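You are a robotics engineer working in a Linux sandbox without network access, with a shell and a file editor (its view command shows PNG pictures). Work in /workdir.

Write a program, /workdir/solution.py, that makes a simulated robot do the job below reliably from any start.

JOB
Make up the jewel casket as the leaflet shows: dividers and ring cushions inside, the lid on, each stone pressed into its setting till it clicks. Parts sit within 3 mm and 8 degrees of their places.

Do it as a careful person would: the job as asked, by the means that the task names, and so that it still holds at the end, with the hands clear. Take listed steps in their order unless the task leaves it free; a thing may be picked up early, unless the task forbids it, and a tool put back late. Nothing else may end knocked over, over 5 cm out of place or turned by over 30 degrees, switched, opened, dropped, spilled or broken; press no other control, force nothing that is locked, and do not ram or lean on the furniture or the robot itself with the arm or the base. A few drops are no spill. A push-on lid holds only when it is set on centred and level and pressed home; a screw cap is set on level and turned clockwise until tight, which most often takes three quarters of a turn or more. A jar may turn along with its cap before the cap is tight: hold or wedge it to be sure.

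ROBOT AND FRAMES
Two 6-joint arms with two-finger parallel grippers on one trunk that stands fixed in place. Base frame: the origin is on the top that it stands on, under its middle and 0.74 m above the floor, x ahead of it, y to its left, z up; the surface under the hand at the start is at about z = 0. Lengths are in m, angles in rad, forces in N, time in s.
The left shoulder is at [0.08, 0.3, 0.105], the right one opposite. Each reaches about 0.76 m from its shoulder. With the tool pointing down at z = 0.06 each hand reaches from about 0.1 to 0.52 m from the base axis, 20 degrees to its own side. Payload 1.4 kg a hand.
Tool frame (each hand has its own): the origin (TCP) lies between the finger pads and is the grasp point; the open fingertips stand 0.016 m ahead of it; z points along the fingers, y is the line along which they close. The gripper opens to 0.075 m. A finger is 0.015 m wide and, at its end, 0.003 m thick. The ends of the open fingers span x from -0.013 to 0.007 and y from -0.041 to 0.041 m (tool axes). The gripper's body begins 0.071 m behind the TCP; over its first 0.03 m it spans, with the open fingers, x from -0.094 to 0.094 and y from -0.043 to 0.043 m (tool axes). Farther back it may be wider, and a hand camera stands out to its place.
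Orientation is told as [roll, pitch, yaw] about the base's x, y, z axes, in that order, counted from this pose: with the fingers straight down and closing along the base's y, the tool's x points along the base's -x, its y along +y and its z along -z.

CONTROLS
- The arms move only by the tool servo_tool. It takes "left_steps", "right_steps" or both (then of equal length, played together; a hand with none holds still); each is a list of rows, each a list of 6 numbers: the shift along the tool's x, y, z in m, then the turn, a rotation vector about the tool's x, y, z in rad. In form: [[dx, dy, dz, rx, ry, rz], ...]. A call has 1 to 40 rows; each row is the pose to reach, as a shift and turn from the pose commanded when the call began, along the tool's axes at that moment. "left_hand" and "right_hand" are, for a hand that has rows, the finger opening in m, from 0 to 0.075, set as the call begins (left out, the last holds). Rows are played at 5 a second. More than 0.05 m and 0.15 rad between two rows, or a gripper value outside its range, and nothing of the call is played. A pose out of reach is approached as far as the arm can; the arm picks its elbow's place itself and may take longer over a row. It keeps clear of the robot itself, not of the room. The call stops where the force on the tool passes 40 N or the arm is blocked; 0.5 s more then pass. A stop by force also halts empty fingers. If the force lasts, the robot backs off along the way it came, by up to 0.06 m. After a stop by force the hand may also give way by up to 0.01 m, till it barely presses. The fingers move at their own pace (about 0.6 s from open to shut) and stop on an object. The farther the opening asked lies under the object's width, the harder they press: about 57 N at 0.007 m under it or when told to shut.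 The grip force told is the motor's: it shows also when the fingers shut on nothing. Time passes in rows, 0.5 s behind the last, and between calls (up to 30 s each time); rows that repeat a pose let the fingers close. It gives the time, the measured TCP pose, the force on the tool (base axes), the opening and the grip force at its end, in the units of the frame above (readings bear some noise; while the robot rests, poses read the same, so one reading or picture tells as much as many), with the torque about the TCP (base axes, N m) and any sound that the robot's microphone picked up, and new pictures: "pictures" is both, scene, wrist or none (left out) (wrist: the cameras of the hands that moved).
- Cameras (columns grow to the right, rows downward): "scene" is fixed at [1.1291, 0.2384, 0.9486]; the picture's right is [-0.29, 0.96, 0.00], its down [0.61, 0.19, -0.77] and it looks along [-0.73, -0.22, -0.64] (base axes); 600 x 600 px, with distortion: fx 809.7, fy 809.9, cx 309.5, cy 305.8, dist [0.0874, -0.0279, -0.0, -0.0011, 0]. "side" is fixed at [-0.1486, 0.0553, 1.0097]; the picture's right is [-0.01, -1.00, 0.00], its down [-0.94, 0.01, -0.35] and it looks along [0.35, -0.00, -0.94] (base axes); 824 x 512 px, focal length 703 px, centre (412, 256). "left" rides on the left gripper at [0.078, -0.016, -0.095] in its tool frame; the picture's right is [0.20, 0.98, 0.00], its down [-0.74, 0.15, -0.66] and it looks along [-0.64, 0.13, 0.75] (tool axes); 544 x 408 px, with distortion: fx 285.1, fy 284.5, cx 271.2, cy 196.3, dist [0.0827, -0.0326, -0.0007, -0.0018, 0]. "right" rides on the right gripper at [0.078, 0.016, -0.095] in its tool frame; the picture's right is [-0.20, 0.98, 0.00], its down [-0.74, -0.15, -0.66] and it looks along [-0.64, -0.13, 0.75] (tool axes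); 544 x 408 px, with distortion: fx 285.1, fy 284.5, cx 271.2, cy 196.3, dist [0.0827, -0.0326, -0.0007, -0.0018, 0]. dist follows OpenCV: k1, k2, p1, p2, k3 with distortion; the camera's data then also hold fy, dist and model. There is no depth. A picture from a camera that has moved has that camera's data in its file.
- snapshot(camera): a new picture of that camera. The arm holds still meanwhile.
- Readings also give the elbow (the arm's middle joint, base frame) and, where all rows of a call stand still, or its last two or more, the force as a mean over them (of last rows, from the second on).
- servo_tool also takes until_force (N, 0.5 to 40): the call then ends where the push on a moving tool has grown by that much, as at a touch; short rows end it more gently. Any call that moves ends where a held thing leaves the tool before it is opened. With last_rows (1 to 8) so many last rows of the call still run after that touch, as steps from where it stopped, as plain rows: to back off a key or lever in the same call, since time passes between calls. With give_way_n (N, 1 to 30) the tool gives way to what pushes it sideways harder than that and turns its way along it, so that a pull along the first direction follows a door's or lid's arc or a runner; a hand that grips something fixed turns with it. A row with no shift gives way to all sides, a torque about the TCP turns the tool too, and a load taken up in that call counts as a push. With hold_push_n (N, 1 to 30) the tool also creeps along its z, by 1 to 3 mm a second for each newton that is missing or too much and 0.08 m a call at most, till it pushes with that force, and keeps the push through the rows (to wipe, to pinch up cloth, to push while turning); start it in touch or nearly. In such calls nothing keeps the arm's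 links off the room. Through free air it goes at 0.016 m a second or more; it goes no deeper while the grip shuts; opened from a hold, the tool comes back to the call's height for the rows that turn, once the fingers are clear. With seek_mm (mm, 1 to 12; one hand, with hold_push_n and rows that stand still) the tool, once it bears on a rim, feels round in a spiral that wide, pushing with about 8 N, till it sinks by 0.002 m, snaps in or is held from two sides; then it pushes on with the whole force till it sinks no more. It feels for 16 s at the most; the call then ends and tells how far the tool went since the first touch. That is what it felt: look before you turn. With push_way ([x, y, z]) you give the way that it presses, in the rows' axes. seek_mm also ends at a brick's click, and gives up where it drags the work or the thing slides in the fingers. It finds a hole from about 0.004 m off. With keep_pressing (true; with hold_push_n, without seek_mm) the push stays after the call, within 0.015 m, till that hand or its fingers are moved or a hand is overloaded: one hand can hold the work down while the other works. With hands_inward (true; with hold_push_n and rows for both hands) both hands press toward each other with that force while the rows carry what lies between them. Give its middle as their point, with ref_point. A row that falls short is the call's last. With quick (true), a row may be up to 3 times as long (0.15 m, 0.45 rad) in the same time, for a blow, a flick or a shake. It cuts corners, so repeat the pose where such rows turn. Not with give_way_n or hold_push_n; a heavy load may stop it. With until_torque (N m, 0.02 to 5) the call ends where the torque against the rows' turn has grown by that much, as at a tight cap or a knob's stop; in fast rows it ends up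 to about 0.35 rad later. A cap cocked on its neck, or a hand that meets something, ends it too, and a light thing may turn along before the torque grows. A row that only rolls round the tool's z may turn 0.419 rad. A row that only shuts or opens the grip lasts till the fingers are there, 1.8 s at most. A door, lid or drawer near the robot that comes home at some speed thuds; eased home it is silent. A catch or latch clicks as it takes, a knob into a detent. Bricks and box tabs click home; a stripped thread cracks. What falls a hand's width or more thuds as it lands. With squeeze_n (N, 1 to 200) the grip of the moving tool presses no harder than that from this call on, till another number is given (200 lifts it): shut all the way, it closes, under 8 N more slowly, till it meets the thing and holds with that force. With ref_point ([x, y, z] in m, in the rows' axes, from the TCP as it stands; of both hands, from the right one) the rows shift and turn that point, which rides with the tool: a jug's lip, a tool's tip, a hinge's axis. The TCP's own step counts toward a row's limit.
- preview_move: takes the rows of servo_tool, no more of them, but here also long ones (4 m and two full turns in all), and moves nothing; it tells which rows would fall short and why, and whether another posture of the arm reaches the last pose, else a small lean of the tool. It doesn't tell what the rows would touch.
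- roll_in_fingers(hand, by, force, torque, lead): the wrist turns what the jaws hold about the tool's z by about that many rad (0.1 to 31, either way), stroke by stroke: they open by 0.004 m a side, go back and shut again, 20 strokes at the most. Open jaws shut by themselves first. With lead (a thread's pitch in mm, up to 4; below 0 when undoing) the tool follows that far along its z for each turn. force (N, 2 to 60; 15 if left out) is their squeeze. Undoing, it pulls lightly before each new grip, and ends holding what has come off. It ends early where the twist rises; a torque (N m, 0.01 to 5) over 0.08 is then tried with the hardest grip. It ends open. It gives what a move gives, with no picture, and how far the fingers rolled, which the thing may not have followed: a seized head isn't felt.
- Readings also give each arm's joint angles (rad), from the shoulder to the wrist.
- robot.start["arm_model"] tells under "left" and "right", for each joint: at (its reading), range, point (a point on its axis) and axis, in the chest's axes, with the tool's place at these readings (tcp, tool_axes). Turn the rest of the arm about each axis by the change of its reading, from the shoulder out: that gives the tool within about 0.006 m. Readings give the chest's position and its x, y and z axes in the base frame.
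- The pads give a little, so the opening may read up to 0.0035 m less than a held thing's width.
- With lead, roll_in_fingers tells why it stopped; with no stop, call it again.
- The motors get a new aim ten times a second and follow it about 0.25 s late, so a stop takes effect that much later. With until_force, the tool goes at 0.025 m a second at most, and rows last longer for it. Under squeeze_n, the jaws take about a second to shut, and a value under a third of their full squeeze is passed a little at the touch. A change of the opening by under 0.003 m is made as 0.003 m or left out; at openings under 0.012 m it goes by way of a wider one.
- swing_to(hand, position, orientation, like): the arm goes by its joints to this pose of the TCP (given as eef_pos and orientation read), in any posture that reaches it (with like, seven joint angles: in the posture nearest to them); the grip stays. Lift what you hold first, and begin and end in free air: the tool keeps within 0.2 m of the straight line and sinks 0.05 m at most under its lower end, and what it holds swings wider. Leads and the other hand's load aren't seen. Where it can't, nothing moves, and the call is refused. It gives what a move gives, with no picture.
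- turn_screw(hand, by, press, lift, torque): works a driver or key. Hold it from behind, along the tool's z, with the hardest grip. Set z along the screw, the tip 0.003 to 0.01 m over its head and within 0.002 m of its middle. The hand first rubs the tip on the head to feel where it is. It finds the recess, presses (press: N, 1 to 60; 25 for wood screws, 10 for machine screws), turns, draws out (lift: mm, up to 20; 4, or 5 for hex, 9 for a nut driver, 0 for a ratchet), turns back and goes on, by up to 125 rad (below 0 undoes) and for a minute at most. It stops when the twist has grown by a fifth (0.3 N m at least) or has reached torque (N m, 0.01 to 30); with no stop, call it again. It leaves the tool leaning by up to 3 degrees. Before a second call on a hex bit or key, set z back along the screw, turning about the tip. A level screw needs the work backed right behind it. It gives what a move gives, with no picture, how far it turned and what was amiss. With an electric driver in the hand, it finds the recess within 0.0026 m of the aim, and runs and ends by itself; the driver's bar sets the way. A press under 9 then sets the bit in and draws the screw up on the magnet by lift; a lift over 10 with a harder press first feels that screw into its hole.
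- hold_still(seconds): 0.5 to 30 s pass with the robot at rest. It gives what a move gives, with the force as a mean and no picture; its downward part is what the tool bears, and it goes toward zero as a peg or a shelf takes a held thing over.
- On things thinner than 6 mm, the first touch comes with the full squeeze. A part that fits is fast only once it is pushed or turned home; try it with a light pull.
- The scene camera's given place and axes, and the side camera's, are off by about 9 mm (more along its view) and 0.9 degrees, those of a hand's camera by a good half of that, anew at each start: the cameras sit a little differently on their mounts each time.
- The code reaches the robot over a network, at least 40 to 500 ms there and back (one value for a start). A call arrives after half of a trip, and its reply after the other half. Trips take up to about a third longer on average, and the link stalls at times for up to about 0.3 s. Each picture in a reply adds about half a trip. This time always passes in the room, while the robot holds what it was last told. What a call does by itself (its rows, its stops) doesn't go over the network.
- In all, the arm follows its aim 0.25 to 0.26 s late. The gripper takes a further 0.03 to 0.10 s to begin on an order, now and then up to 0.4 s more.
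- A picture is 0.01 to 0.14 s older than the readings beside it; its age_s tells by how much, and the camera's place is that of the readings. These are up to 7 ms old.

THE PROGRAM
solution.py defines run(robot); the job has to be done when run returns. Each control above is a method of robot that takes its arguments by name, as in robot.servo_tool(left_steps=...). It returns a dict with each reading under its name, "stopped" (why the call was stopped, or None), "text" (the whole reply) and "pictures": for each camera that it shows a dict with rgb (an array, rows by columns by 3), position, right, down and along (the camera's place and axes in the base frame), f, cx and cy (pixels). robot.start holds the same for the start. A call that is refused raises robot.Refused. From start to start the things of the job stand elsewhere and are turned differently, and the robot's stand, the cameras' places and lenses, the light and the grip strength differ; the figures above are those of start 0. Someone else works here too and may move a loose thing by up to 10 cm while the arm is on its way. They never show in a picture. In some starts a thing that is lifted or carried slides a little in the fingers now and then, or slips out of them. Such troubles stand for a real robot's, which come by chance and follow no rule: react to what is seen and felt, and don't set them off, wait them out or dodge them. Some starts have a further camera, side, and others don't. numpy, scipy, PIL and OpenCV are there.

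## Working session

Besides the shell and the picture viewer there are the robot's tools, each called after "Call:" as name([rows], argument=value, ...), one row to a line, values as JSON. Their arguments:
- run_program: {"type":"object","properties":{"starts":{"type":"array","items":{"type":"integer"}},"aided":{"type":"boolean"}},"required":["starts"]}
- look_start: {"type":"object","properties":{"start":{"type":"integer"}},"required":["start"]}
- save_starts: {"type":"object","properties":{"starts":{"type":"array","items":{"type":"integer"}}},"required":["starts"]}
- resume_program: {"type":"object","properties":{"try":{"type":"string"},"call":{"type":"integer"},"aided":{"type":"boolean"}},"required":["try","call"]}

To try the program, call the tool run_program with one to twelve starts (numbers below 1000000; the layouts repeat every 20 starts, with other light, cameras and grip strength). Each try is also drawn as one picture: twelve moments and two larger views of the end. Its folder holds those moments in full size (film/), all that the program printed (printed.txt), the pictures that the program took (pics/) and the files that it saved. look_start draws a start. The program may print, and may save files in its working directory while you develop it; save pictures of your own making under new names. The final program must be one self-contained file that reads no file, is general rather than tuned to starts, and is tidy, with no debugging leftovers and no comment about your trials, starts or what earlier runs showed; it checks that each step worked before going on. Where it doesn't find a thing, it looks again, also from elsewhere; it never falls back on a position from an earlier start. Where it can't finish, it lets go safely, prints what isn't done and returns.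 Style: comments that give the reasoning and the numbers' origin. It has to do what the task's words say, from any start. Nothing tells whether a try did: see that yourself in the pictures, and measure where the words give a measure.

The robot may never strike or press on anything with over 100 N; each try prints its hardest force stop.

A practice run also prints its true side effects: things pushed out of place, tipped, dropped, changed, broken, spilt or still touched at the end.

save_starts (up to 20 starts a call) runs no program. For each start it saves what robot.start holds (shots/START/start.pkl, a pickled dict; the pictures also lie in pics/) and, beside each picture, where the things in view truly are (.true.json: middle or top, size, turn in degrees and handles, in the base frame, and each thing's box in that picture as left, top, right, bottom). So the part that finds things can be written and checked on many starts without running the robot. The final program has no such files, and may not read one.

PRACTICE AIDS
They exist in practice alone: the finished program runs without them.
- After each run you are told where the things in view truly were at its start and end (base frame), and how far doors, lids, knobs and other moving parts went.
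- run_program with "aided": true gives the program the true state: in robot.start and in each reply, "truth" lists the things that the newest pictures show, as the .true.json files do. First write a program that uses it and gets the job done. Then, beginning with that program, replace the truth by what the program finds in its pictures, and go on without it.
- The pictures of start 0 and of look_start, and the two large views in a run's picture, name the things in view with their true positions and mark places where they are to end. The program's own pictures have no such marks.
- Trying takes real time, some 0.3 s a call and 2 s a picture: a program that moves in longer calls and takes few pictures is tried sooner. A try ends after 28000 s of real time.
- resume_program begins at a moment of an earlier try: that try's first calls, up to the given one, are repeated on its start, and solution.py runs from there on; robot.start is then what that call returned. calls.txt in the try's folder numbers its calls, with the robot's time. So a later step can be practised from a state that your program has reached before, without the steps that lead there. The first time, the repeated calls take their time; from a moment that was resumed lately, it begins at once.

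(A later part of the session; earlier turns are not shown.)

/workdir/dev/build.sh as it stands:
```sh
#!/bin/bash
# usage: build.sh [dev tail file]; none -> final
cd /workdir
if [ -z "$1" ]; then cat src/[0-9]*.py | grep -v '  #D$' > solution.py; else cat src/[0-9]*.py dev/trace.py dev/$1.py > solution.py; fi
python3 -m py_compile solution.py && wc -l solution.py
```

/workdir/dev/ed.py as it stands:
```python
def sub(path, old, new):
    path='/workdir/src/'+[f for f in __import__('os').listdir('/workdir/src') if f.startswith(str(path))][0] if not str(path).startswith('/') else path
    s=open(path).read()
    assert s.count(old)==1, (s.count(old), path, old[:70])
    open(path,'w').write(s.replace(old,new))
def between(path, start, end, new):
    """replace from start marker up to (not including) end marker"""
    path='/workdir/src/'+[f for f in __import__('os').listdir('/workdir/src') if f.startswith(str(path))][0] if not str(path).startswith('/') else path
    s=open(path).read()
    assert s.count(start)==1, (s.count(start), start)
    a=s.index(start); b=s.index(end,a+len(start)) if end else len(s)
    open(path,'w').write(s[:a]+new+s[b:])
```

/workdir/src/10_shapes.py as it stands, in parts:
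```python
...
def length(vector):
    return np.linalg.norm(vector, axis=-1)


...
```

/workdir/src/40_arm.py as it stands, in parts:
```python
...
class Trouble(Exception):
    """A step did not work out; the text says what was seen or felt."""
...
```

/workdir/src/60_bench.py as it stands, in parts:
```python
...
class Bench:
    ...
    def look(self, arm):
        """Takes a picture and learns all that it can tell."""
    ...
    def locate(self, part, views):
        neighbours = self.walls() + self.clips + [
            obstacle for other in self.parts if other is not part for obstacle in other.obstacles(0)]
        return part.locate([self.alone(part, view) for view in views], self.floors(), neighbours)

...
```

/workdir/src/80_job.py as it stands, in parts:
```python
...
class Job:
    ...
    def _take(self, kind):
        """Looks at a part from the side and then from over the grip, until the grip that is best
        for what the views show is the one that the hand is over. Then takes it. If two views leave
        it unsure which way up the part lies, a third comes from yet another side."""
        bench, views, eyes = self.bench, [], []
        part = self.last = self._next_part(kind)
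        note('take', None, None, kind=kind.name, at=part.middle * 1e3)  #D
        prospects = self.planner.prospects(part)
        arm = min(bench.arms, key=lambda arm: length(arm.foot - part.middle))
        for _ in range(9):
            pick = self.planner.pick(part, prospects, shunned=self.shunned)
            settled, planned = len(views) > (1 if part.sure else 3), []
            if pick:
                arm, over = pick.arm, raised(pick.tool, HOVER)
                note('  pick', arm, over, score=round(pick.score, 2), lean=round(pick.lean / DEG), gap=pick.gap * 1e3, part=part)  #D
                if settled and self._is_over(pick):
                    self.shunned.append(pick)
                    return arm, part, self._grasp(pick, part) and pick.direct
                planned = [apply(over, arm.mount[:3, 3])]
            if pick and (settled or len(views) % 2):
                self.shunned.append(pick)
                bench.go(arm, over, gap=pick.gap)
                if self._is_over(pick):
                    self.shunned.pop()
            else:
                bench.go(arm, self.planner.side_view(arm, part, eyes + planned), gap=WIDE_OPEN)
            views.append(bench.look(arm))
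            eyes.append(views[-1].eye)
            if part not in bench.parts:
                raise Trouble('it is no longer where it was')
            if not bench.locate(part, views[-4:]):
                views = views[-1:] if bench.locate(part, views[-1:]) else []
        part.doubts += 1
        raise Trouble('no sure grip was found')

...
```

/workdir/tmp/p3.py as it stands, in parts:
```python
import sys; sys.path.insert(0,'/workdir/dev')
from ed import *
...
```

View /workdir/tmp/m.png

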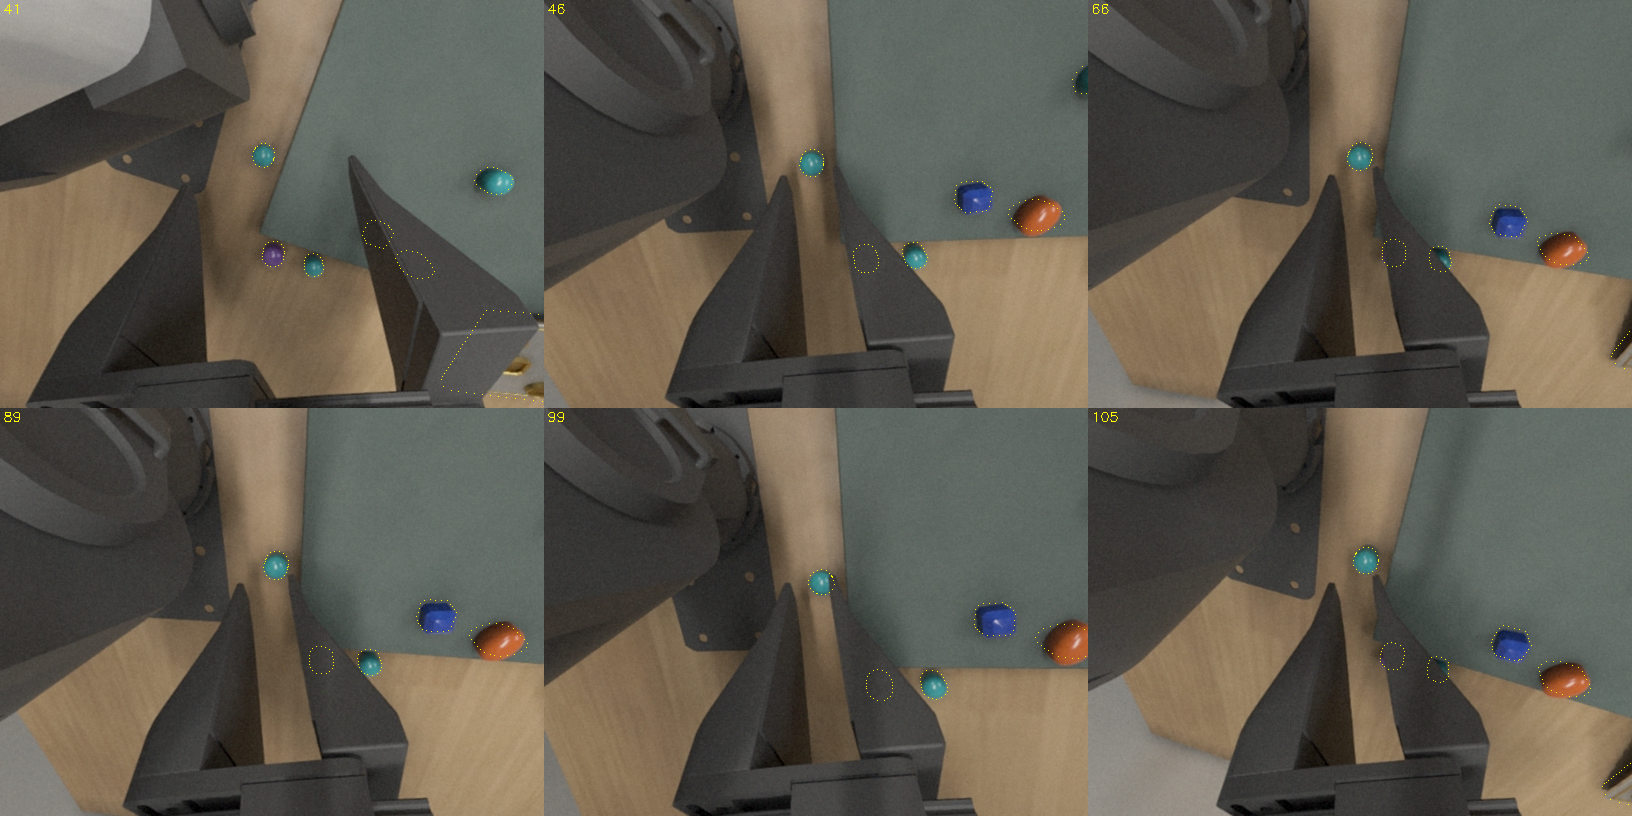

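```bash
cd /workdir; cat > tmp/e1.py <<'EOF'
import sys; sys.path.insert(0,'/workdir/dev')
from ed import *
sub(80,"bench, views, eyes = self.bench, [], []","bench, views, eyes, sightings = self.bench, [], [], 0")
sub(80,"settled, planned = len(views) > (1 if part.sure else 3), []","settled, planned = sightings > (1 if part.sure else 3), []")
sub(80,"if pick and (settled or len(views) % 2):","if pick and (settled or sightings % 2):")
between(80,"            views.append(bench.look(arm))","        part.doubts += 1",'''            view = bench.look(arm)
            eyes.append(view.eye)
            if part not in bench.parts:
                raise Trouble('it is no longer where it was')
            # Views from one place share their errors, so only the newest of them counts.
            views = [old for old in views[-3:] if length(old.eye - view.eye) > 0.03] + [view]
            sightings += 1
            if not bench.locate(part, views):
                views = [view] if bench.locate(part, [view]) else []
                sightings = len(views)
''')
EOF
python3 tmp/e1.py; bash dev/build.sh full; cat src/60_bench.py
```

```text
2584 solution.py


# ---------------------------------------------------------------- the bench

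TABLE_CELLS = np.array(list(itertools.product(np.arange(-0.28, 0.29, 0.02),
                                              np.arange(-0.54, 0.55, 0.02), [MAT_TOP])))


class Bench:
    """What is known of the bench and the things on it, and the looking that keeps it known."""

    def __init__(self, robot):
        self.arms = [Arm(robot, 'right'), Arm(robot, 'left')]
        self.casket = np.eye(4)  # it has about 1 mm of play in its frame
        self.lid = None  # the part, once it is on the casket
        self.leaflet = None
        self.parts = []
        self.glimpses = []  # what looked like a part, but was too far off or not wholly in view
        self.clips = []

    def loose(self, kind):
        return [part for part in self.parts if part.kind is kind and part.seat is None]

    def free_seats(self, kind):
        taken = [part.seat for part in self.parts if part.kind is kind]
        return [seat for seat in range(len(kind.seats)) if seat not in taken]

    def seat_pose(self, kind, seat):
        return (self.lid.place if kind in STONES else self.casket) @ kind.seats[seat]

    def missing(self, kind):
        return sum(part.doubts < 1 for part in self.loose(kind)) < len(self.free_seats(kind))

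    # ------------------------------------------------------------ what is in the way

    def furniture(self):
        """The tall things. Until the leaflet is located, it counts as wide and near."""
        things = [box(self.arms[0].calibration.base, radius, None, 0, top)  # the robot's mast
                  for radius, top in ((50, 45), (40, 95), (22, 1000))]
        for arm in self.arms:
            things += [box(pose(arm.foot), 40, None, 0, 60), box(pose(arm.foot), 55, None, 60, 160)]
        place, half = (flat(0.135, 0), 300) if self.leaflet is None else (self.leaflet, 215)
        easel = place @ pose(turn=(0, LEAFLET_LEAN, 0)) @ pose((0.1, 0, 0))
        workbench = flat(0, 0.78)  # stands on the table, 0.27 m beyond the end of the mat
        return things + [box(easel, 102, half, -100, LEAFLET_LENGTH / MM),
                         box(workbench, 600, 200, 0, 165)]

    def floors(self):
        """The level tops that a part may rest on."""
        inside = (box(self.lid.place, 68, 46.65, -28, 8.5) if self.lid
                  else box(self.casket, 42, 64, 12, 16))
        return [TABLE_BOX, MAT_BOX, inside] + FRAME_BARS

    def walls(self):
        return four_walls(self.casket, 47, 69, 5, 46)

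    def obstacles(self, but=None):
        """All that stands still, but for one part."""
        parts = [part for part in self.parts if part is not but and part.hold is None]
        return (self.furniture() + self.floors() + self.walls() + self.clips
                + [obstacle for part in parts for obstacle in part.obstacles()])

    # ------------------------------------------------------------ moving the arms about

    def park(self, arm):
        """Brings an arm out to its own side, clear of the other one and of the workbench."""
        outward = 1 if arm.side == 'left' else -1
        aside = np.clip(0.5 - abs(arm.foot[1]), 0, 0.1) if arm.placed else 0.05
        place = tool_pose(arm.foot + (FREE_RADIUS, outward * aside, 0.16), outward * aside * 6)
        if length(arm.tool[:3, 3] - place[:3, 3]) > 0.03:
            arm.swing(arm.posture(place), self.furniture() if self.leaflet is not None else [])

    def make_way(self, arm):
        for other in self.arms:
            if other is not arm:
                self.park(other)

    def go(self, arm, target, **options):
        self.make_way(arm)
        arm.travel(target, self.furniture(), **options)

    # ------------------------------------------------------------ looking

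    def look(self, arm):
        """Takes a picture and learns all that it can tell."""
        view = arm.picture()
        clear = view
        if arm.load is not None:
            arm.load.place = arm.tool @ arm.load.hold
            clear = view.without([arm.load.corners], 8)
        self._track(arm, clear)
        view.camera = clear.camera
        if arm.load is not None:
            arm.load.place = arm.tool @ arm.load.hold
        self._follow_casket(clear)
        self._follow_parts(clear)
        return view

    def alone(self, part, view):
        """The view without the part's twins, whose patches of colour might merge with its own."""
        return view.without([other.corners for other in self.parts
                             if other.kind is part.kind and other is not part], 2)

    def locate(self, part, views):
        neighbours = self.walls() + self.clips + [
            obstacle for other in self.parts if other is not part for obstacle in other.obstacles(0)]
        return part.locate([self.alone(part, view) for view in views], self.floors(), neighbours)

    def _track(self, arm, view):
        """Corrects the arm's calibration by the outlines of the mat and the frame. Two thirds of
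        them usually match; if fewer do, the calibration may be worse than it believes."""
        untouched = all(part.seat is None and part.hold is None for part in self.parts)
        marks = [MAT, FRAME] + ([OPENING] + RIBS if untouched else [])
        ahead = carry_twist(pose(-apply(arm.tool, (0, 0, 0.05))))[:3]

        def fit_within(doubt):
            pixels = np.sqrt(np.linalg.eigvalsh(ahead @ doubt @ ahead.T).max()) * view.focal[0] / 0.2
            reaches = [reach for reach in (20, 14, 10) if reach < 5 * pixels] + [6, 4, 3, 2, 2]
            return Fit([view], marks, np.eye(4), doubt, reaches, hidden_on_bench)

        fit = fit_within(arm.calibration.doubt(arm.angles))
        if fit.share < 0.6:
            wider = fit_within(arm.calibration.doubt(arm.angles) * 30)
            note('    wider', None, None, share=round(fit.share, 2), wider=round(wider.share, 2))  #D
            if wider.share > fit.share + 0.2:
                fit = wider
                arm.calibration.covariance *= 30
        before = arm.tool  #D
        if fit.count > 30 and fit.share > 0.3:
            arm.calibration.correct(arm.angles, fit)
            view.camera = arm.tool @ arm.mount
        note('    track', arm, before, n=fit.count, share=round(fit.share, 2))  #D

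    def _follow_casket(self, view):
        """Fits the casket, or the lid on it, to this very view. What is left of the calibration's
        error then shifts hand and target alike."""
        covariance = spread((MM, MM, 0.4 * MM), np.array([0.15, 0.15, 0.6]) * DEG)
        fitted = [part for part in self.parts if part.seat is not None]
        if length(view.eye) > 0.3:
            return
        if self.lid:
            stones = [part.corners for part in fitted if part.kind in STONES]
            guess = level(self.lid.place, LID.seats[0][2, 3])
            fit = Fit([view.without(stones, 2)], BEZELS, guess, covariance, (5, 3, 2, 2))
        else:
            fit = Fit([view], [OPENING] + RIBS, level(self.casket, 0), covariance, (5, 3, 2, 2),
                      hidden_on_bench)
        note('    casket', None, None, lid=bool(self.lid), n=fit.count, share=round(fit.share, 2), at=to_twist(fit.place) * np.r_[[1e3] * 3, [1 / DEG] * 3])  #D
        if fit.count < 40 or fit.share < 0.35:
            return
        if self.lid:
            self.lid.place = fit.place
        else:
            self.casket = fit.place
        for part in fitted:
            if part is not self.lid and (part.kind in STONES) == bool(self.lid):
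                part.place = self.seat_pose(part.kind, part.seat)

    def _follow_parts(self, view):
        """Keeps the list of loose parts true, since someone may move them."""
        floors, screens = self.floors(), self.walls() + self.furniture()
        for part in [part for part in self.parts if part.seat is None and part.hold is None]:
            if part.follow(view, floors) or part.follow(self.alone(part, view), floors):
                part.misses = 0
            elif part.share_in_sight(view, self.obstacles(part)) > 0.8:
                part.misses += 2 if length(part.middle - view.eye) < 0.22 else 1
                if part.misses >= 2:
                    note('    lost', None, None, kind=part.kind.name, at=part.middle * 1e3)  #D
                    self.parts.remove(part)
        spotted = [part for kind in [CUSHION] + STONES if self.free_seats(kind)
                   for part in spot_lumps(view, kind, floors)]
        if any(self.missing(kind) for kind in DIVIDERS):
            spotted += spot_dividers(view)
        if self.missing(LID):
            spotted += spot_lid(view)
        for part in spotted:
            if self._known(part, view) or any(screen.hides(part.middle, view.eye, 3 * MM)
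                                              for screen in screens):
                continue
            if part.whole and part.confirm(view, floors):
                note('    new', None, None, kind=part.kind.name, at=part.middle * 1e3)  #D
                self._add(part)
            elif self._unexplained(part):
                note('    glimpse', None, None, kind=part.kind.name, at=part.middle * 1e3)  #D
                self.glimpses.append(part)

    def _unexplained(self, glimpse):
        return self.missing(glimpse.kind) and all(
            obstacle.distance(glimpse.middle) > 12 * MM
            for part in self.parts for obstacle in part.obstacles())

    def _known(self, part, view):
        """Whether what was spotted is a known part, or a mere reflection or shadow on one."""
        ray = unit(part.middle - view.eye)
        for other in self.parts:
            beside = length(np.cross(other.middle - view.eye, ray))
            if other.kind is part.kind and beside < min(other.kind.radius, 0.02) + 5 * MM:
                return True
            if (isinstance(part, Lump) and other.kind is not LID
                    and other.obstacles()[0].hides(part.middle, view.eye)):
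                return True
        return False

    def _add(self, part):
        part.doubts = 0.0 if self.missing(part.kind) else 0.9  # one too many, unless one was moved
        self.parts.append(part)
        if part.kind in DIVIDERS:  # it stands in two clips, which stay behind
            self.clips += [box(part.place @ flat(end * (part.kind.size[0] - 10 * MM), 0), 7, 8.5, 0, 8)
                           for end in (-1, 1)]

    # ------------------------------------------------------------ searching

    def _place(self, arm, view):
        """If a view shows the whole casket, the arm works in the bench frame from then on.
        Gives whether it does, and else where a part of the casket was glimpsed."""
        place, share = spot_casket(view, (0.3, 0))
        fit = Fit([view], [OPENING, FRAME], place, spread(0.01, 0.08), (14, 10, 7, 5, 3),
                  hidden_on_bench)
        if share > 0.6 and fit.share > 0.5:
            middle = apply(fit.place, UP * 0.03)
            arm.calibration.base = inverse(flat(*middle[:2], 0, yaw_of(fit.place)))
            arm.placed = True
            view.camera = arm.tool @ arm.mount
            self._track(arm, view)
            arm.balance_colours(view)
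        return arm.placed, [place[:3, 3]] if share > 0.15 else []

    def _find_casket(self, arm):
        """Looks for the casket, at first in the base frame."""
        # Both arms have to reach it, so it stands near the middle line, about 0.3 m ahead.
        guesses = ([apply(inverse(other.calibration.base), (0, 0, 0))
                    for other in self.arms if other.placed]
                   + [np.array([0.29, y, 0]) for y in (-0.07, 0.08, -0.22, 0.22)])
        for _ in range(9):
            angles = arm.aim_at(guesses.pop(0), 0.17) if guesses else None
            if angles is None:
                continue
            arm.swing(angles, [], gap=WIDE_OPEN)
            view = arm.picture()
            placed, hints = self._place(arm, view)
            if placed:
                return view
            guesses = hints + guesses
        raise Trouble(f'the {arm.side} camera did not find the casket')

    def _chances(self, view, points=TABLE_CELLS, size=15 * MM):
        """For each point, the chance that a view finds a part of this half length there. It has to
        show it whole. Up to 0.27 m away, nine in ten are recognised; at 0.37 m, hardly any."""
        around = points + np.c_[oval(size, size, 6), np.zeros(6)][:, None]
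        shown = view.shows(view.project(around), 10).all(0)
        for screen in [CASKET_BOX] + self.furniture():
            shown[shown] = ~screen.hides(points[shown], view.eye, 8 * MM)
        return shown * np.clip(9 * (0.37 - length(points - view.eye)), 0, 0.9)

    def _stands(self):
        """Postures all over the bench to look from, each with its arm and the view it would give."""
        furniture = self.furniture()
        for arm in self.arms:
            blank, hand = arm.blank_view(), arm.hand()
            for x, y, roll in itertools.product((-0.2, -0.13, -0.06, 0.02, 0.1),
                                                np.arange(-0.4, 0.41, 0.1), (-1.3, 0, 1.3)):
                aim = np.array([x, y, 0])
                angles = arm.aim_at(aim, 0.16, roll) if 0.13 < length(aim - arm.foot) < 0.46 else None
                if angles is not None and clearance(arm.calibration.tool(angles), hand, furniture) > 0.02:
                    view = copy.copy(blank)
                    view.camera = arm.calibration.tool(angles) @ arm.mount
                    yield arm, angles, view

    def _roam(self, weights):
        """Moves one hand at a time to where it shows a glimpsed part, or else the most of what is
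        still unseen, and yields its arm. The weights tell how much each cell of the table matters."""
        stands, arm = list(self._stands()), None
        chances = [self._chances(view) for _, _, view in stands]
        weights = weights * np.all([thing.distance(TABLE_CELLS) > 0 for thing in self.furniture()], 0)
        while stands:
            gains = np.array(chances) @ weights / weights.sum()
            self.glimpses = [part for part in self.glimpses if self._unexplained(part)]
            if self.glimpses:
                part = self.glimpses.pop()
                gains += [self._chances(view, part.middle[None], part.kind.size[0])[0] * 5
                          for _, _, view in stands]
            best = np.argmax(gains * [1.5 if other is arm else 1 for other, _, _ in stands])
            arm, angles, _ = stands.pop(best)
            weights = weights * (1 - chances.pop(best))
            self.make_way(arm)
            arm.swing(angles, self.furniture(), gap=WIDE_OPEN)
            yield arm

    def survey(self):
        """Locates the casket, the leaflet and, as far as possible, every part."""
        views = []
        for arm in self.arms:
            views.append(self._find_casket(arm))
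            self.park(arm)
        stops = self._roam(0.05 + (np.abs(TABLE_CELLS[:, :2]) < (0.2, 0.4)).all(1))
        for arm in itertools.islice(stops, 8):
            views.append(arm.picture())
            self._track(arm, views[-1])
        self.leaflet = spot_leaflet(views)
        for view in views:
            self._follow_parts(view)
        for _ in range(14):
            if any(self.missing(kind) for kind in KIT):
                self.look(next(stops))

    def search(self, kind, near):
        """Looks for a part that is not where it was, from there outward. With others of its kind
        at hand, the search is only to learn whether it lies in their way, and ends sooner."""
        stops = self._roam(1 / (0.1 + length(TABLE_CELLS - near)) ** 3)
        for _ in range(5 if self.loose(kind) else 24):
            if self.missing(kind):
                self.look(next(stops))
        if not self.loose(kind):
            raise Trouble(f'no {kind.name} is to be seen')
```

Call:
run_program(starts=[125,25,40,41,43,46,50,54], aided=true)

```text
start 125: the program ran to its end; ended at 1512 s after 1016 calls; force stops 0; side effects: none; picture: runs/034_start125/film.png
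truly, at the start (base frame, m): long divider middle [0.18, 0.102, 0.023], turned -90.0 degrees; short divider middle [0.275, 0.037, 0.023], turned 0.0 degrees; short divider middle [0.275, 0.092, 0.023], turned 0.0 degrees; ring cushion middle [0.384, 0.226, 0.018], turned -50.0 degrees; ring cushion middle [0.222, 0.201, 0.022], turned -115.0 degrees; casket lid middle [0.384, -0.433, 0.023], turned 16.0 degrees; round turquoise stone middle [0.144, 0.02, 0.019], turned -163.0 degrees; round turquoise stone middle [0.126, -0.355, 0.007], turned 74.0 degrees; round turquoise stone middle [0.258, -0.323, 0.019], turned 68.0 degrees; round turquoise stone middle [0.187, -0.422, 0.007], turned -169.0 degrees; oval carnelian stone middle [0.126, -0.133, 0.007], turned 105.0 degrees; oval carnelian stone middle [0.245, -0.39, 0.019], turned -122.0 degrees; square lapis stone middle [0.338, -0.073, 0.019], turned -174.0 degrees; square lapis stone middle [0.213, -0.378, 0.019], turned -83.0 degrees; round amethyst stone middle [0.156, -0.424, 0.007], turned -47.0 degrees; casket leaflet middle [0.523, -0.064, 0.133], turned -90.0 degrees
truly, at the end (base frame, m): long divider middle [0.264, -0.098, 0.027], turned -90.0 degrees; short divider middle [0.264, -0.12, 0.027], turned 0.0 degrees; short divider middle [0.264, -0.076, 0.027], turned 0.0 degrees; ring cushion middle [0.285, -0.097, 0.026], turned -90.0 degrees; ring cushion middle [0.245, -0.099, 0.026], turned 90.0 degrees; casket lid middle [0.264, -0.098, 0.055], turned 90.0 degrees; round turquoise stone middle [0.293, -0.148, 0.056], turned -136.0 degrees; round turquoise stone middle [0.293, -0.048, 0.056], turned -118.0 degrees; round turquoise stone middle [0.235, -0.148, 0.056], turned 100.0 degrees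; round turquoise stone middle [0.235, -0.048, 0.056], turned -80.0 degrees; oval carnelian stone middle [0.234, -0.098, 0.056], turned 92.0 degrees; oval carnelian stone middle [0.294, -0.098, 0.056], turned 89.0 degrees; square lapis stone middle [0.264, -0.062, 0.056], turned -90.0 degrees; square lapis stone middle [0.264, -0.134, 0.056], turned 0.0 degrees; round amethyst stone middle [0.264, -0.098, 0.074], turned -19.0 degrees; nail brush middle [0.412, 0.6, 0.177], turned -90.0 degrees
745 carnelian: the fingers came down on something
777 carnelian: the fingers came down on something
calls 1017 pics 121 cpu 134

start 25: the program ran to its end; ended at 1587 s after 1101 calls; force stops 0; side effects: none; picture: runs/034_start25/film.png
truly, at the start (base frame, m): long divider middle [0.18, 0.102, 0.023], turned -90.0 degrees; short divider middle [0.275, 0.037, 0.023], turned 0.0 degrees; short divider middle [0.275, 0.092, 0.023], turned 0.0 degrees; ring cushion middle [0.384, 0.226, 0.018], turned -50.0 degrees; ring cushion middle [0.222, 0.201, 0.022], turned -115.0 degrees; casket lid middle [0.384, -0.433, 0.023], turned 16.0 degrees; round turquoise stone middle [0.144, 0.02, 0.019], turned -163.0 degrees; round turquoise stone middle [0.126, -0.355, 0.007], turned 74.0 degrees; round turquoise stone middle [0.258, -0.323, 0.019], turned 68.0 degrees; round turquoise stone middle [0.187, -0.422, 0.007], turned -169.0 degrees; oval carnelian stone middle [0.126, -0.133, 0.007], turned 105.0 degrees; oval carnelian stone middle [0.245, -0.39, 0.019], turned -122.0 degrees; square lapis stone middle [0.338, -0.073, 0.019], turned -174.0 degrees; square lapis stone middle [0.213, -0.378, 0.019], turned -83.0 degrees; round amethyst stone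 middle [0.156, -0.424, 0.007], turned -47.0 degrees; nail brush middle [0.412, 0.6, 0.177], turned -90.0 degrees
truly, at the end (base frame, m): long divider middle [0.264, -0.098, 0.027], turned -90.0 degrees; short divider middle [0.264, -0.12, 0.027], turned 0.0 degrees; short divider middle [0.264, -0.076, 0.027], turned 0.0 degrees; ring cushion middle [0.284, -0.097, 0.026], turned -90.0 degrees; ring cushion middle [0.244, -0.097, 0.026], turned 90.0 degrees; casket lid middle [0.264, -0.098, 0.055], turned 90.0 degrees; round turquoise stone middle [0.293, -0.148, 0.056], turned -108.0 degrees; round turquoise stone middle [0.293, -0.048, 0.056], turned 136.0 degrees; round turquoise stone middle [0.235, -0.148, 0.056], turned 101.0 degrees; round turquoise stone middle [0.235, -0.048, 0.056], turned -78.0 degrees; oval carnelian stone middle [0.234, -0.098, 0.056], turned -92.0 degrees; oval carnelian stone middle [0.294, -0.098, 0.056], turned 89.0 degrees; square lapis stone middle [0.264, -0.062, 0.056], turned -180.0 degrees; square lapis stone middle [0.264, -0.134, 0.056], turned -180.0 degrees; round amethyst stone middle [0.264, -0.098, 0.074], turned -18.0 degrees; nail brush middle [0.412, 0.6, 0.177], turned -90.0 degrees
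787 carnelian: the fingers came down on something
861 carnelian: it has not clicked into its setting
calls 1102 pics 130 cpu 149

start 40: the program ran to its end; ended at 1368 s after 1072 calls; force stops 0; side effects: none; picture: runs/034_start40/film.png
truly, at the start (base frame, m): long divider middle [0.18, 0.202, 0.023], turned -90.0 degrees; short divider middle [0.275, 0.137, 0.023], turned 0.0 degrees; short divider middle [0.275, 0.192, 0.023], turned 0.0 degrees; ring cushion middle [0.319, 0.34, 0.01], turned 5.0 degrees; ring cushion middle [0.373, 0.263, 0.022], turned 162.0 degrees; casket lid middle [0.317, -0.148, 0.027], turned 165.0 degrees; round turquoise stone middle [0.171, -0.193, 0.019], turned -165.0 degrees; round turquoise stone middle [0.12, 0.004, 0.007], turned -2.0 degrees; round turquoise stone middle [0.334, 0.015, 0.019], turned -134.0 degrees; round turquoise stone middle [0.39, -0.327, 0.007], turned 124.0 degrees; oval carnelian stone middle [0.116, -0.094, 0.007], turned 39.0 degrees; oval carnelian stone middle [0.164, -0.317, 0.007], turned 158.0 degrees; square lapis stone middle [0.252, -0.278, 0.019], turned -131.0 degrees; square lapis stone middle [0.357, -0.276, 0.019], turned -128.0 degrees; round amethyst stone middle [0.431, -0.275, 0.008], turned -115.0 degrees; casket leaflet middle [0.511, 0.033, 0.133], turned -90.0 degrees
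truly, at the end (base frame, m): long divider middle [0.264, 0.002, 0.027], turned -90.0 degrees; short divider middle [0.264, 0.024, 0.027], turned 0.0 degrees; short divider middle [0.264, -0.02, 0.027], turned 0.0 degrees; ring cushion middle [0.285, 0.002, 0.026], turned 90.0 degrees; ring cushion middle [0.245, 0.002, 0.026], turned 90.0 degrees; casket lid middle [0.265, 0.001, 0.055], turned 90.0 degrees; round turquoise stone middle [0.294, -0.049, 0.056], turned 7.0 degrees; round turquoise stone middle [0.236, 0.051, 0.056], turned -176.0 degrees; round turquoise stone middle [0.294, 0.051, 0.056], turned -80.0 degrees; round turquoise stone middle [0.236, -0.049, 0.056], turned -145.0 degrees; oval carnelian stone middle [0.235, 0.001, 0.056], turned 89.0 degrees; oval carnelian stone middle [0.295, 0.001, 0.056], turned -92.0 degrees; square lapis stone middle [0.265, -0.035, 0.056], turned -90.0 degrees; square lapis stone middle [0.265, 0.037, 0.056], turned 180.0 degrees; round amethyst stone middle [0.265, 0.001, 0.074], turned -44.0 degrees; casket body middle [0.265, 0.002, 0.029], turned -90.0 degrees
711 carnelian: the fingers closed on nothing
721 carnelian: it is no longer where it was
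794 carnelian: the fingers came down on something
calls 1073 pics 128 cpu 122

start 41: the program ran to its end; ended at 1220 s after 910 calls; force stops 0; side effects: none; picture: runs/034_start41/film.png
truly, at the start (base frame, m): long divider middle [0.23, 0.102, 0.023], turned -90.0 degrees; short divider middle [0.325, 0.037, 0.023], turned 0.0 degrees; short divider middle [0.325, 0.092, 0.023], turned 0.0 degrees; ring cushion middle [0.248, 0.209, 0.022], turned 103.0 degrees; ring cushion middle [0.299, 0.134, 0.022], turned -121.0 degrees; casket lid middle [0.377, -0.273, 0.027], turned -90.0 degrees; round turquoise stone middle [0.247, -0.084, 0.019], turned -97.0 degrees; round turquoise stone middle [0.24, -0.032, 0.019], turned 163.0 degrees; round turquoise stone middle [0.246, -0.38, 0.019], turned -165.0 degrees; round turquoise stone middle [0.295, -0.283, 0.019], turned 122.0 degrees; oval carnelian stone middle [0.163, -0.336, 0.007], turned -80.0 degrees; oval carnelian stone middle [0.209, -0.396, 0.019], turned -52.0 degrees; square lapis stone middle [0.298, -0.193, 0.019], turned -177.0 degrees; square lapis stone middle [0.404, -0.365, 0.019], turned 179.0 degrees; round amethyst stone middle [0.299, -0.237, 0.019], turned 136.0 degrees; casket leaflet middle [0.572, -0.146, 0.133], turned -93.0 degrees
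truly, at the end (base frame, m): long divider middle [0.314, -0.098, 0.027], turned -90.0 degrees; short divider middle [0.314, -0.121, 0.027], turned 0.0 degrees; short divider middle [0.314, -0.076, 0.027], turned 0.0 degrees; ring cushion middle [0.336, -0.099, 0.026], turned 90.0 degrees; ring cushion middle [0.294, -0.098, 0.026], turned -91.0 degrees; casket lid middle [0.314, -0.099, 0.055], turned -90.0 degrees; round turquoise stone middle [0.285, -0.049, 0.056], turned 75.0 degrees; round turquoise stone middle [0.343, -0.149, 0.056], turned 42.0 degrees; round turquoise stone middle [0.343, -0.049, 0.056], turned -77.0 degrees; round turquoise stone middle [0.285, -0.149, 0.056], turned 176.0 degrees; oval carnelian stone middle [0.344, -0.099, 0.056], turned 91.0 degrees; oval carnelian stone middle [0.284, -0.099, 0.056], turned 89.0 degrees; square lapis stone middle [0.314, -0.135, 0.056], turned -90.0 degrees; square lapis stone middle [0.314, -0.063, 0.056], turned 90.0 degrees; round amethyst stone middle [0.314, -0.099, 0.074], turned 175.0 degrees; casket body middle [0.315, -0.098, 0.029], turned -90.0 degrees
calls 911 pics 112 cpu 121

start 43: the program ran to its end; ended at 1161 s after 960 calls; force stops 0; side effects: none; picture: runs/034_start43/film.png
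truly, at the start (base frame, m): long divider middle [0.23, 0.152, 0.023], turned -90.0 degrees; short divider middle [0.325, 0.087, 0.023], turned 0.0 degrees; short divider middle [0.325, 0.142, 0.023], turned 0.0 degrees; ring cushion middle [0.439, 0.223, 0.022], turned -42.0 degrees; ring cushion middle [0.271, 0.278, 0.016], turned -174.0 degrees; casket lid middle [0.377, -0.223, 0.027], turned -90.0 degrees; round turquoise stone middle [0.206, -0.039, 0.019], turned 0.0 degrees; round turquoise stone middle [0.227, 0.02, 0.019], turned -95.0 degrees; round turquoise stone middle [0.389, 0.008, 0.019], turned 5.0 degrees; round turquoise stone middle [0.234, -0.357, 0.019], turned -155.0 degrees; oval carnelian stone middle [0.157, -0.253, 0.007], turned 166.0 degrees; oval carnelian stone middle [0.314, -0.336, 0.019], turned 61.0 degrees; square lapis stone middle [0.346, -0.322, 0.019], turned 99.0 degrees; square lapis stone middle [0.388, -0.074, 0.019], turned 119.0 degrees; round amethyst stone middle [0.413, -0.334, 0.019], turned -156.0 degrees; casket body middle [0.315, -0.048, 0.029], turned -90.0 degrees
truly, at the end (base frame, m): long divider middle [0.314, -0.048, 0.027], turned -90.0 degrees; short divider middle [0.314, -0.07, 0.027], turned 0.0 degrees; short divider middle [0.315, -0.026, 0.027], turned 180.0 degrees; ring cushion middle [0.294, -0.047, 0.026], turned -90.0 degrees; ring cushion middle [0.335, -0.048, 0.026], turned 91.0 degrees; casket lid middle [0.314, -0.048, 0.055], turned -90.0 degrees; round turquoise stone middle [0.285, -0.098, 0.056], turned 62.0 degrees; round turquoise stone middle [0.343, -0.098, 0.056], turned -36.0 degrees; round turquoise stone middle [0.285, 0.002, 0.056], turned -166.0 degrees; round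 turquoise stone middle [0.343, 0.002, 0.056], turned -55.0 degrees; oval carnelian stone middle [0.284, -0.048, 0.056], turned -91.0 degrees; oval carnelian stone middle [0.344, -0.048, 0.056], turned -91.0 degrees; square lapis stone middle [0.314, -0.012, 0.056], turned -90.0 degrees; square lapis stone middle [0.314, -0.084, 0.056], turned 179.0 degrees; round amethyst stone middle [0.314, -0.048, 0.074], turned -125.0 degrees; casket body middle [0.314, -0.048, 0.029], turned -90.0 degrees
857 lapis: the fingers closed on nothing
864 lapis: it is no longer where it was
calls 961 pics 110 cpu 101

start 46: the program ran to its end; ended at 1380 s after 979 calls; force stops 0; side effects: none; picture: runs/034_start46/film.png
truly, at the start (base frame, m): long divider middle [0.23, 0.202, 0.023], turned -90.0 degrees; short divider middle [0.325, 0.137, 0.023], turned 0.0 degrees; short divider middle [0.325, 0.192, 0.023], turned 0.0 degrees; ring cushion middle [0.287, 0.299, 0.022], turned 76.0 degrees; ring cushion middle [0.377, 0.3, 0.022], turned -102.0 degrees; casket lid middle [0.377, -0.173, 0.027], turned -90.0 degrees; round turquoise stone middle [0.149, 0.218, 0.007], turned 20.0 degrees; round turquoise stone middle [0.163, -0.253, 0.007], turned -24.0 degrees; round turquoise stone middle [0.39, 0.046, 0.019], turned 7.0 degrees; round turquoise stone middle [0.393, -0.323, 0.007], turned 61.0 degrees; oval carnelian stone middle [0.178, -0.091, 0.007], turned -61.0 degrees; oval carnelian stone middle [0.343, -0.331, 0.007], turned 52.0 degrees; square lapis stone middle [0.28, -0.123, 0.019], turned -90.0 degrees; square lapis stone middle [0.412, -0.272, 0.019], turned -129.0 degrees; round amethyst stone middle [0.326, -0.294, 0.019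], turned -108.0 degrees; casket leaflet middle [0.555, 0.042, 0.133], turned -91.0 degrees
truly, at the end (base frame, m): long divider middle [0.314, 0.002, 0.027], turned -90.0 degrees; short divider middle [0.314, 0.024, 0.027], turned 0.0 degrees; short divider middle [0.315, -0.02, 0.027], turned 0.0 degrees; ring cushion middle [0.294, 0.002, 0.026], turned 90.0 degrees; ring cushion middle [0.334, 0.003, 0.026], turned -90.0 degrees; casket lid middle [0.315, 0.001, 0.055], turned -90.0 degrees; round turquoise stone middle [0.286, 0.051, 0.056], turned 50.0 degrees; round turquoise stone middle [0.344, -0.049, 0.056], turned 172.0 degrees; round turquoise stone middle [0.344, 0.051, 0.056], turned 37.0 degrees; round turquoise stone middle [0.286, -0.049, 0.056], turned 120.0 degrees; oval carnelian stone middle [0.285, 0.001, 0.056], turned 89.0 degrees; oval carnelian stone middle [0.345, 0.001, 0.056], turned 88.0 degrees; square lapis stone middle [0.315, -0.035, 0.056], turned 0.0 degrees; square lapis stone middle [0.315, 0.037, 0.056], turned -90.0 degrees; round amethyst stone middle [0.315, 0.001, 0.074], turned 15.0 degrees; casket body middle [0.315, 0.002, 0.029], turned -90.0 degrees
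calls 980 pics 118 cpu 125

start 50: the program ran to its end; ended at 1382 s after 1150 calls; force stops 0; side effects: none; picture: runs/034_start50/film.png
truly, at the start (base frame, m): long divider middle [0.23, 0.102, 0.023], turned -90.0 degrees; short divider middle [0.325, 0.037, 0.023], turned 0.0 degrees; short divider middle [0.325, 0.092, 0.023], turned 0.0 degrees; ring cushion middle [0.372, 0.206, 0.022], turned 174.0 degrees; ring cushion middle [0.452, 0.149, 0.018], turned -12.0 degrees; casket lid middle [0.377, -0.273, 0.027], turned -90.0 degrees; round turquoise stone middle [0.228, 0.001, 0.019], turned 140.0 degrees; round turquoise stone middle [0.147, -0.268, 0.007], turned 180.0 degrees; round turquoise stone middle [0.287, -0.427, 0.007], turned -132.0 degrees; round turquoise stone middle [0.329, -0.447, 0.007], turned 180.0 degrees; oval carnelian stone middle [0.168, -0.185, 0.007], turned 48.0 degrees; oval carnelian stone middle [0.41, -0.434, 0.007], turned -143.0 degrees; square lapis stone middle [0.389, 0.011, 0.019], turned 85.0 degrees; square lapis stone middle [0.284, -0.194, 0.019], turned -135.0 degrees; round amethyst stone middle [0.468, -0.388, 0.008], turned 161.0 degrees; casket body middle [0.315, -0.098, 0.029], turned -90.0 degrees
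truly, at the end (base frame, m): long divider middle [0.315, -0.098, 0.027], turned -90.0 degrees; short divider middle [0.315, -0.12, 0.027], turned 0.0 degrees; short divider middle [0.315, -0.076, 0.027], turned 0.0 degrees; ring cushion middle [0.294, -0.099, 0.026], turned 90.0 degrees; ring cushion middle [0.335, -0.099, 0.026], turned 90.0 degrees; casket lid middle [0.314, -0.097, 0.055], turned -90.0 degrees; round turquoise stone middle [0.344, -0.147, 0.056], turned -61.0 degrees; round turquoise stone middle [0.286, -0.148, 0.056], turned -82.0 degrees; round turquoise stone middle [0.343, -0.047, 0.056], turned -36.0 degrees; round turquoise stone middle [0.285, -0.048, 0.056], turned 157.0 degrees; oval carnelian stone middle [0.344, -0.097, 0.056], turned 88.0 degrees; oval carnelian stone middle [0.284, -0.098, 0.056], turned -92.0 degrees; square lapis stone middle [0.314, -0.061, 0.056], turned -180.0 degrees; square lapis stone middle [0.315, -0.133, 0.056], turned 90.0 degrees; round amethyst stone middle [0.314, -0.097, 0.074], turned 151.0 degrees; casket body middle [0.315, -0.098, 0.029], turned -90.0 degrees
calls 1151 pics 137 cpu 140

start 54: the program ran to its end; ended at 1229 s after 907 calls; force stops 0; side effects: none; picture: runs/034_start54/film.png
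truly, at the start (base frame, m): long divider middle [0.23, 0.102, 0.023], turned -90.0 degrees; short divider middle [0.325, 0.037, 0.023], turned 0.0 degrees; short divider middle [0.325, 0.092, 0.023], turned 0.0 degrees; ring cushion middle [0.356, 0.169, 0.022], turned -124.0 degrees; ring cushion middle [0.368, 0.24, 0.01], turned -149.0 degrees; casket lid middle [0.377, -0.273, 0.027], turned -90.0 degrees; round turquoise stone middle [0.156, -0.219, 0.007], turned 146.0 degrees; round turquoise stone middle [0.17, -0.093, 0.007], turned -33.0 degrees; round turquoise stone middle [0.255, -0.437, 0.007], turned 21.0 degrees; round turquoise stone middle [0.223, -0.384, 0.019], turned -35.0 degrees; oval carnelian stone middle [0.156, -0.342, 0.007], turned 106.0 degrees; oval carnelian stone middle [0.202, -0.427, 0.007], turned -12.0 degrees; square lapis stone middle [0.388, -0.406, 0.019], turned -104.0 degrees; square lapis stone middle [0.349, -0.398, 0.019], turned 82.0 degrees; round amethyst stone middle [0.283, -0.291, 0.019], turned -156.0 degrees; casket leaflet middle [0.569, -0.076, 0.133], turned -95.0 degrees
truly, at the end (base frame, m): long divider middle [0.315, -0.098, 0.027], turned -90.0 degrees; short divider middle [0.315, -0.121, 0.027], turned 0.0 degrees; short divider middle [0.315, -0.076, 0.027], turned 0.0 degrees; ring cushion middle [0.294, -0.099, 0.026], turned -90.0 degrees; ring cushion middle [0.335, -0.098, 0.026], turned -89.0 degrees; casket lid middle [0.314, -0.098, 0.055], turned -90.0 degrees; round turquoise stone middle [0.285, -0.148, 0.056], turned -125.0 degrees; round turquoise stone middle [0.343, -0.148, 0.056], turned 71.0 degrees; round turquoise stone middle [0.343, -0.048, 0.056], turned 159.0 degrees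; round turquoise stone middle [0.285, -0.048, 0.056], turned 54.0 degrees; oval carnelian stone middle [0.344, -0.098, 0.056], turned -91.0 degrees; oval carnelian stone middle [0.284, -0.098, 0.056], turned 90.0 degrees; square lapis stone middle [0.314, -0.062, 0.056], turned 0.0 degrees; square lapis stone middle [0.314, -0.134, 0.056], turned -180.0 degrees; round amethyst stone middle [0.314, -0.098, 0.074], turned -126.0 degrees; casket body middle [0.315, -0.098, 0.029], turned -90.0 degrees
calls 908 pics 109 cpu 109
```

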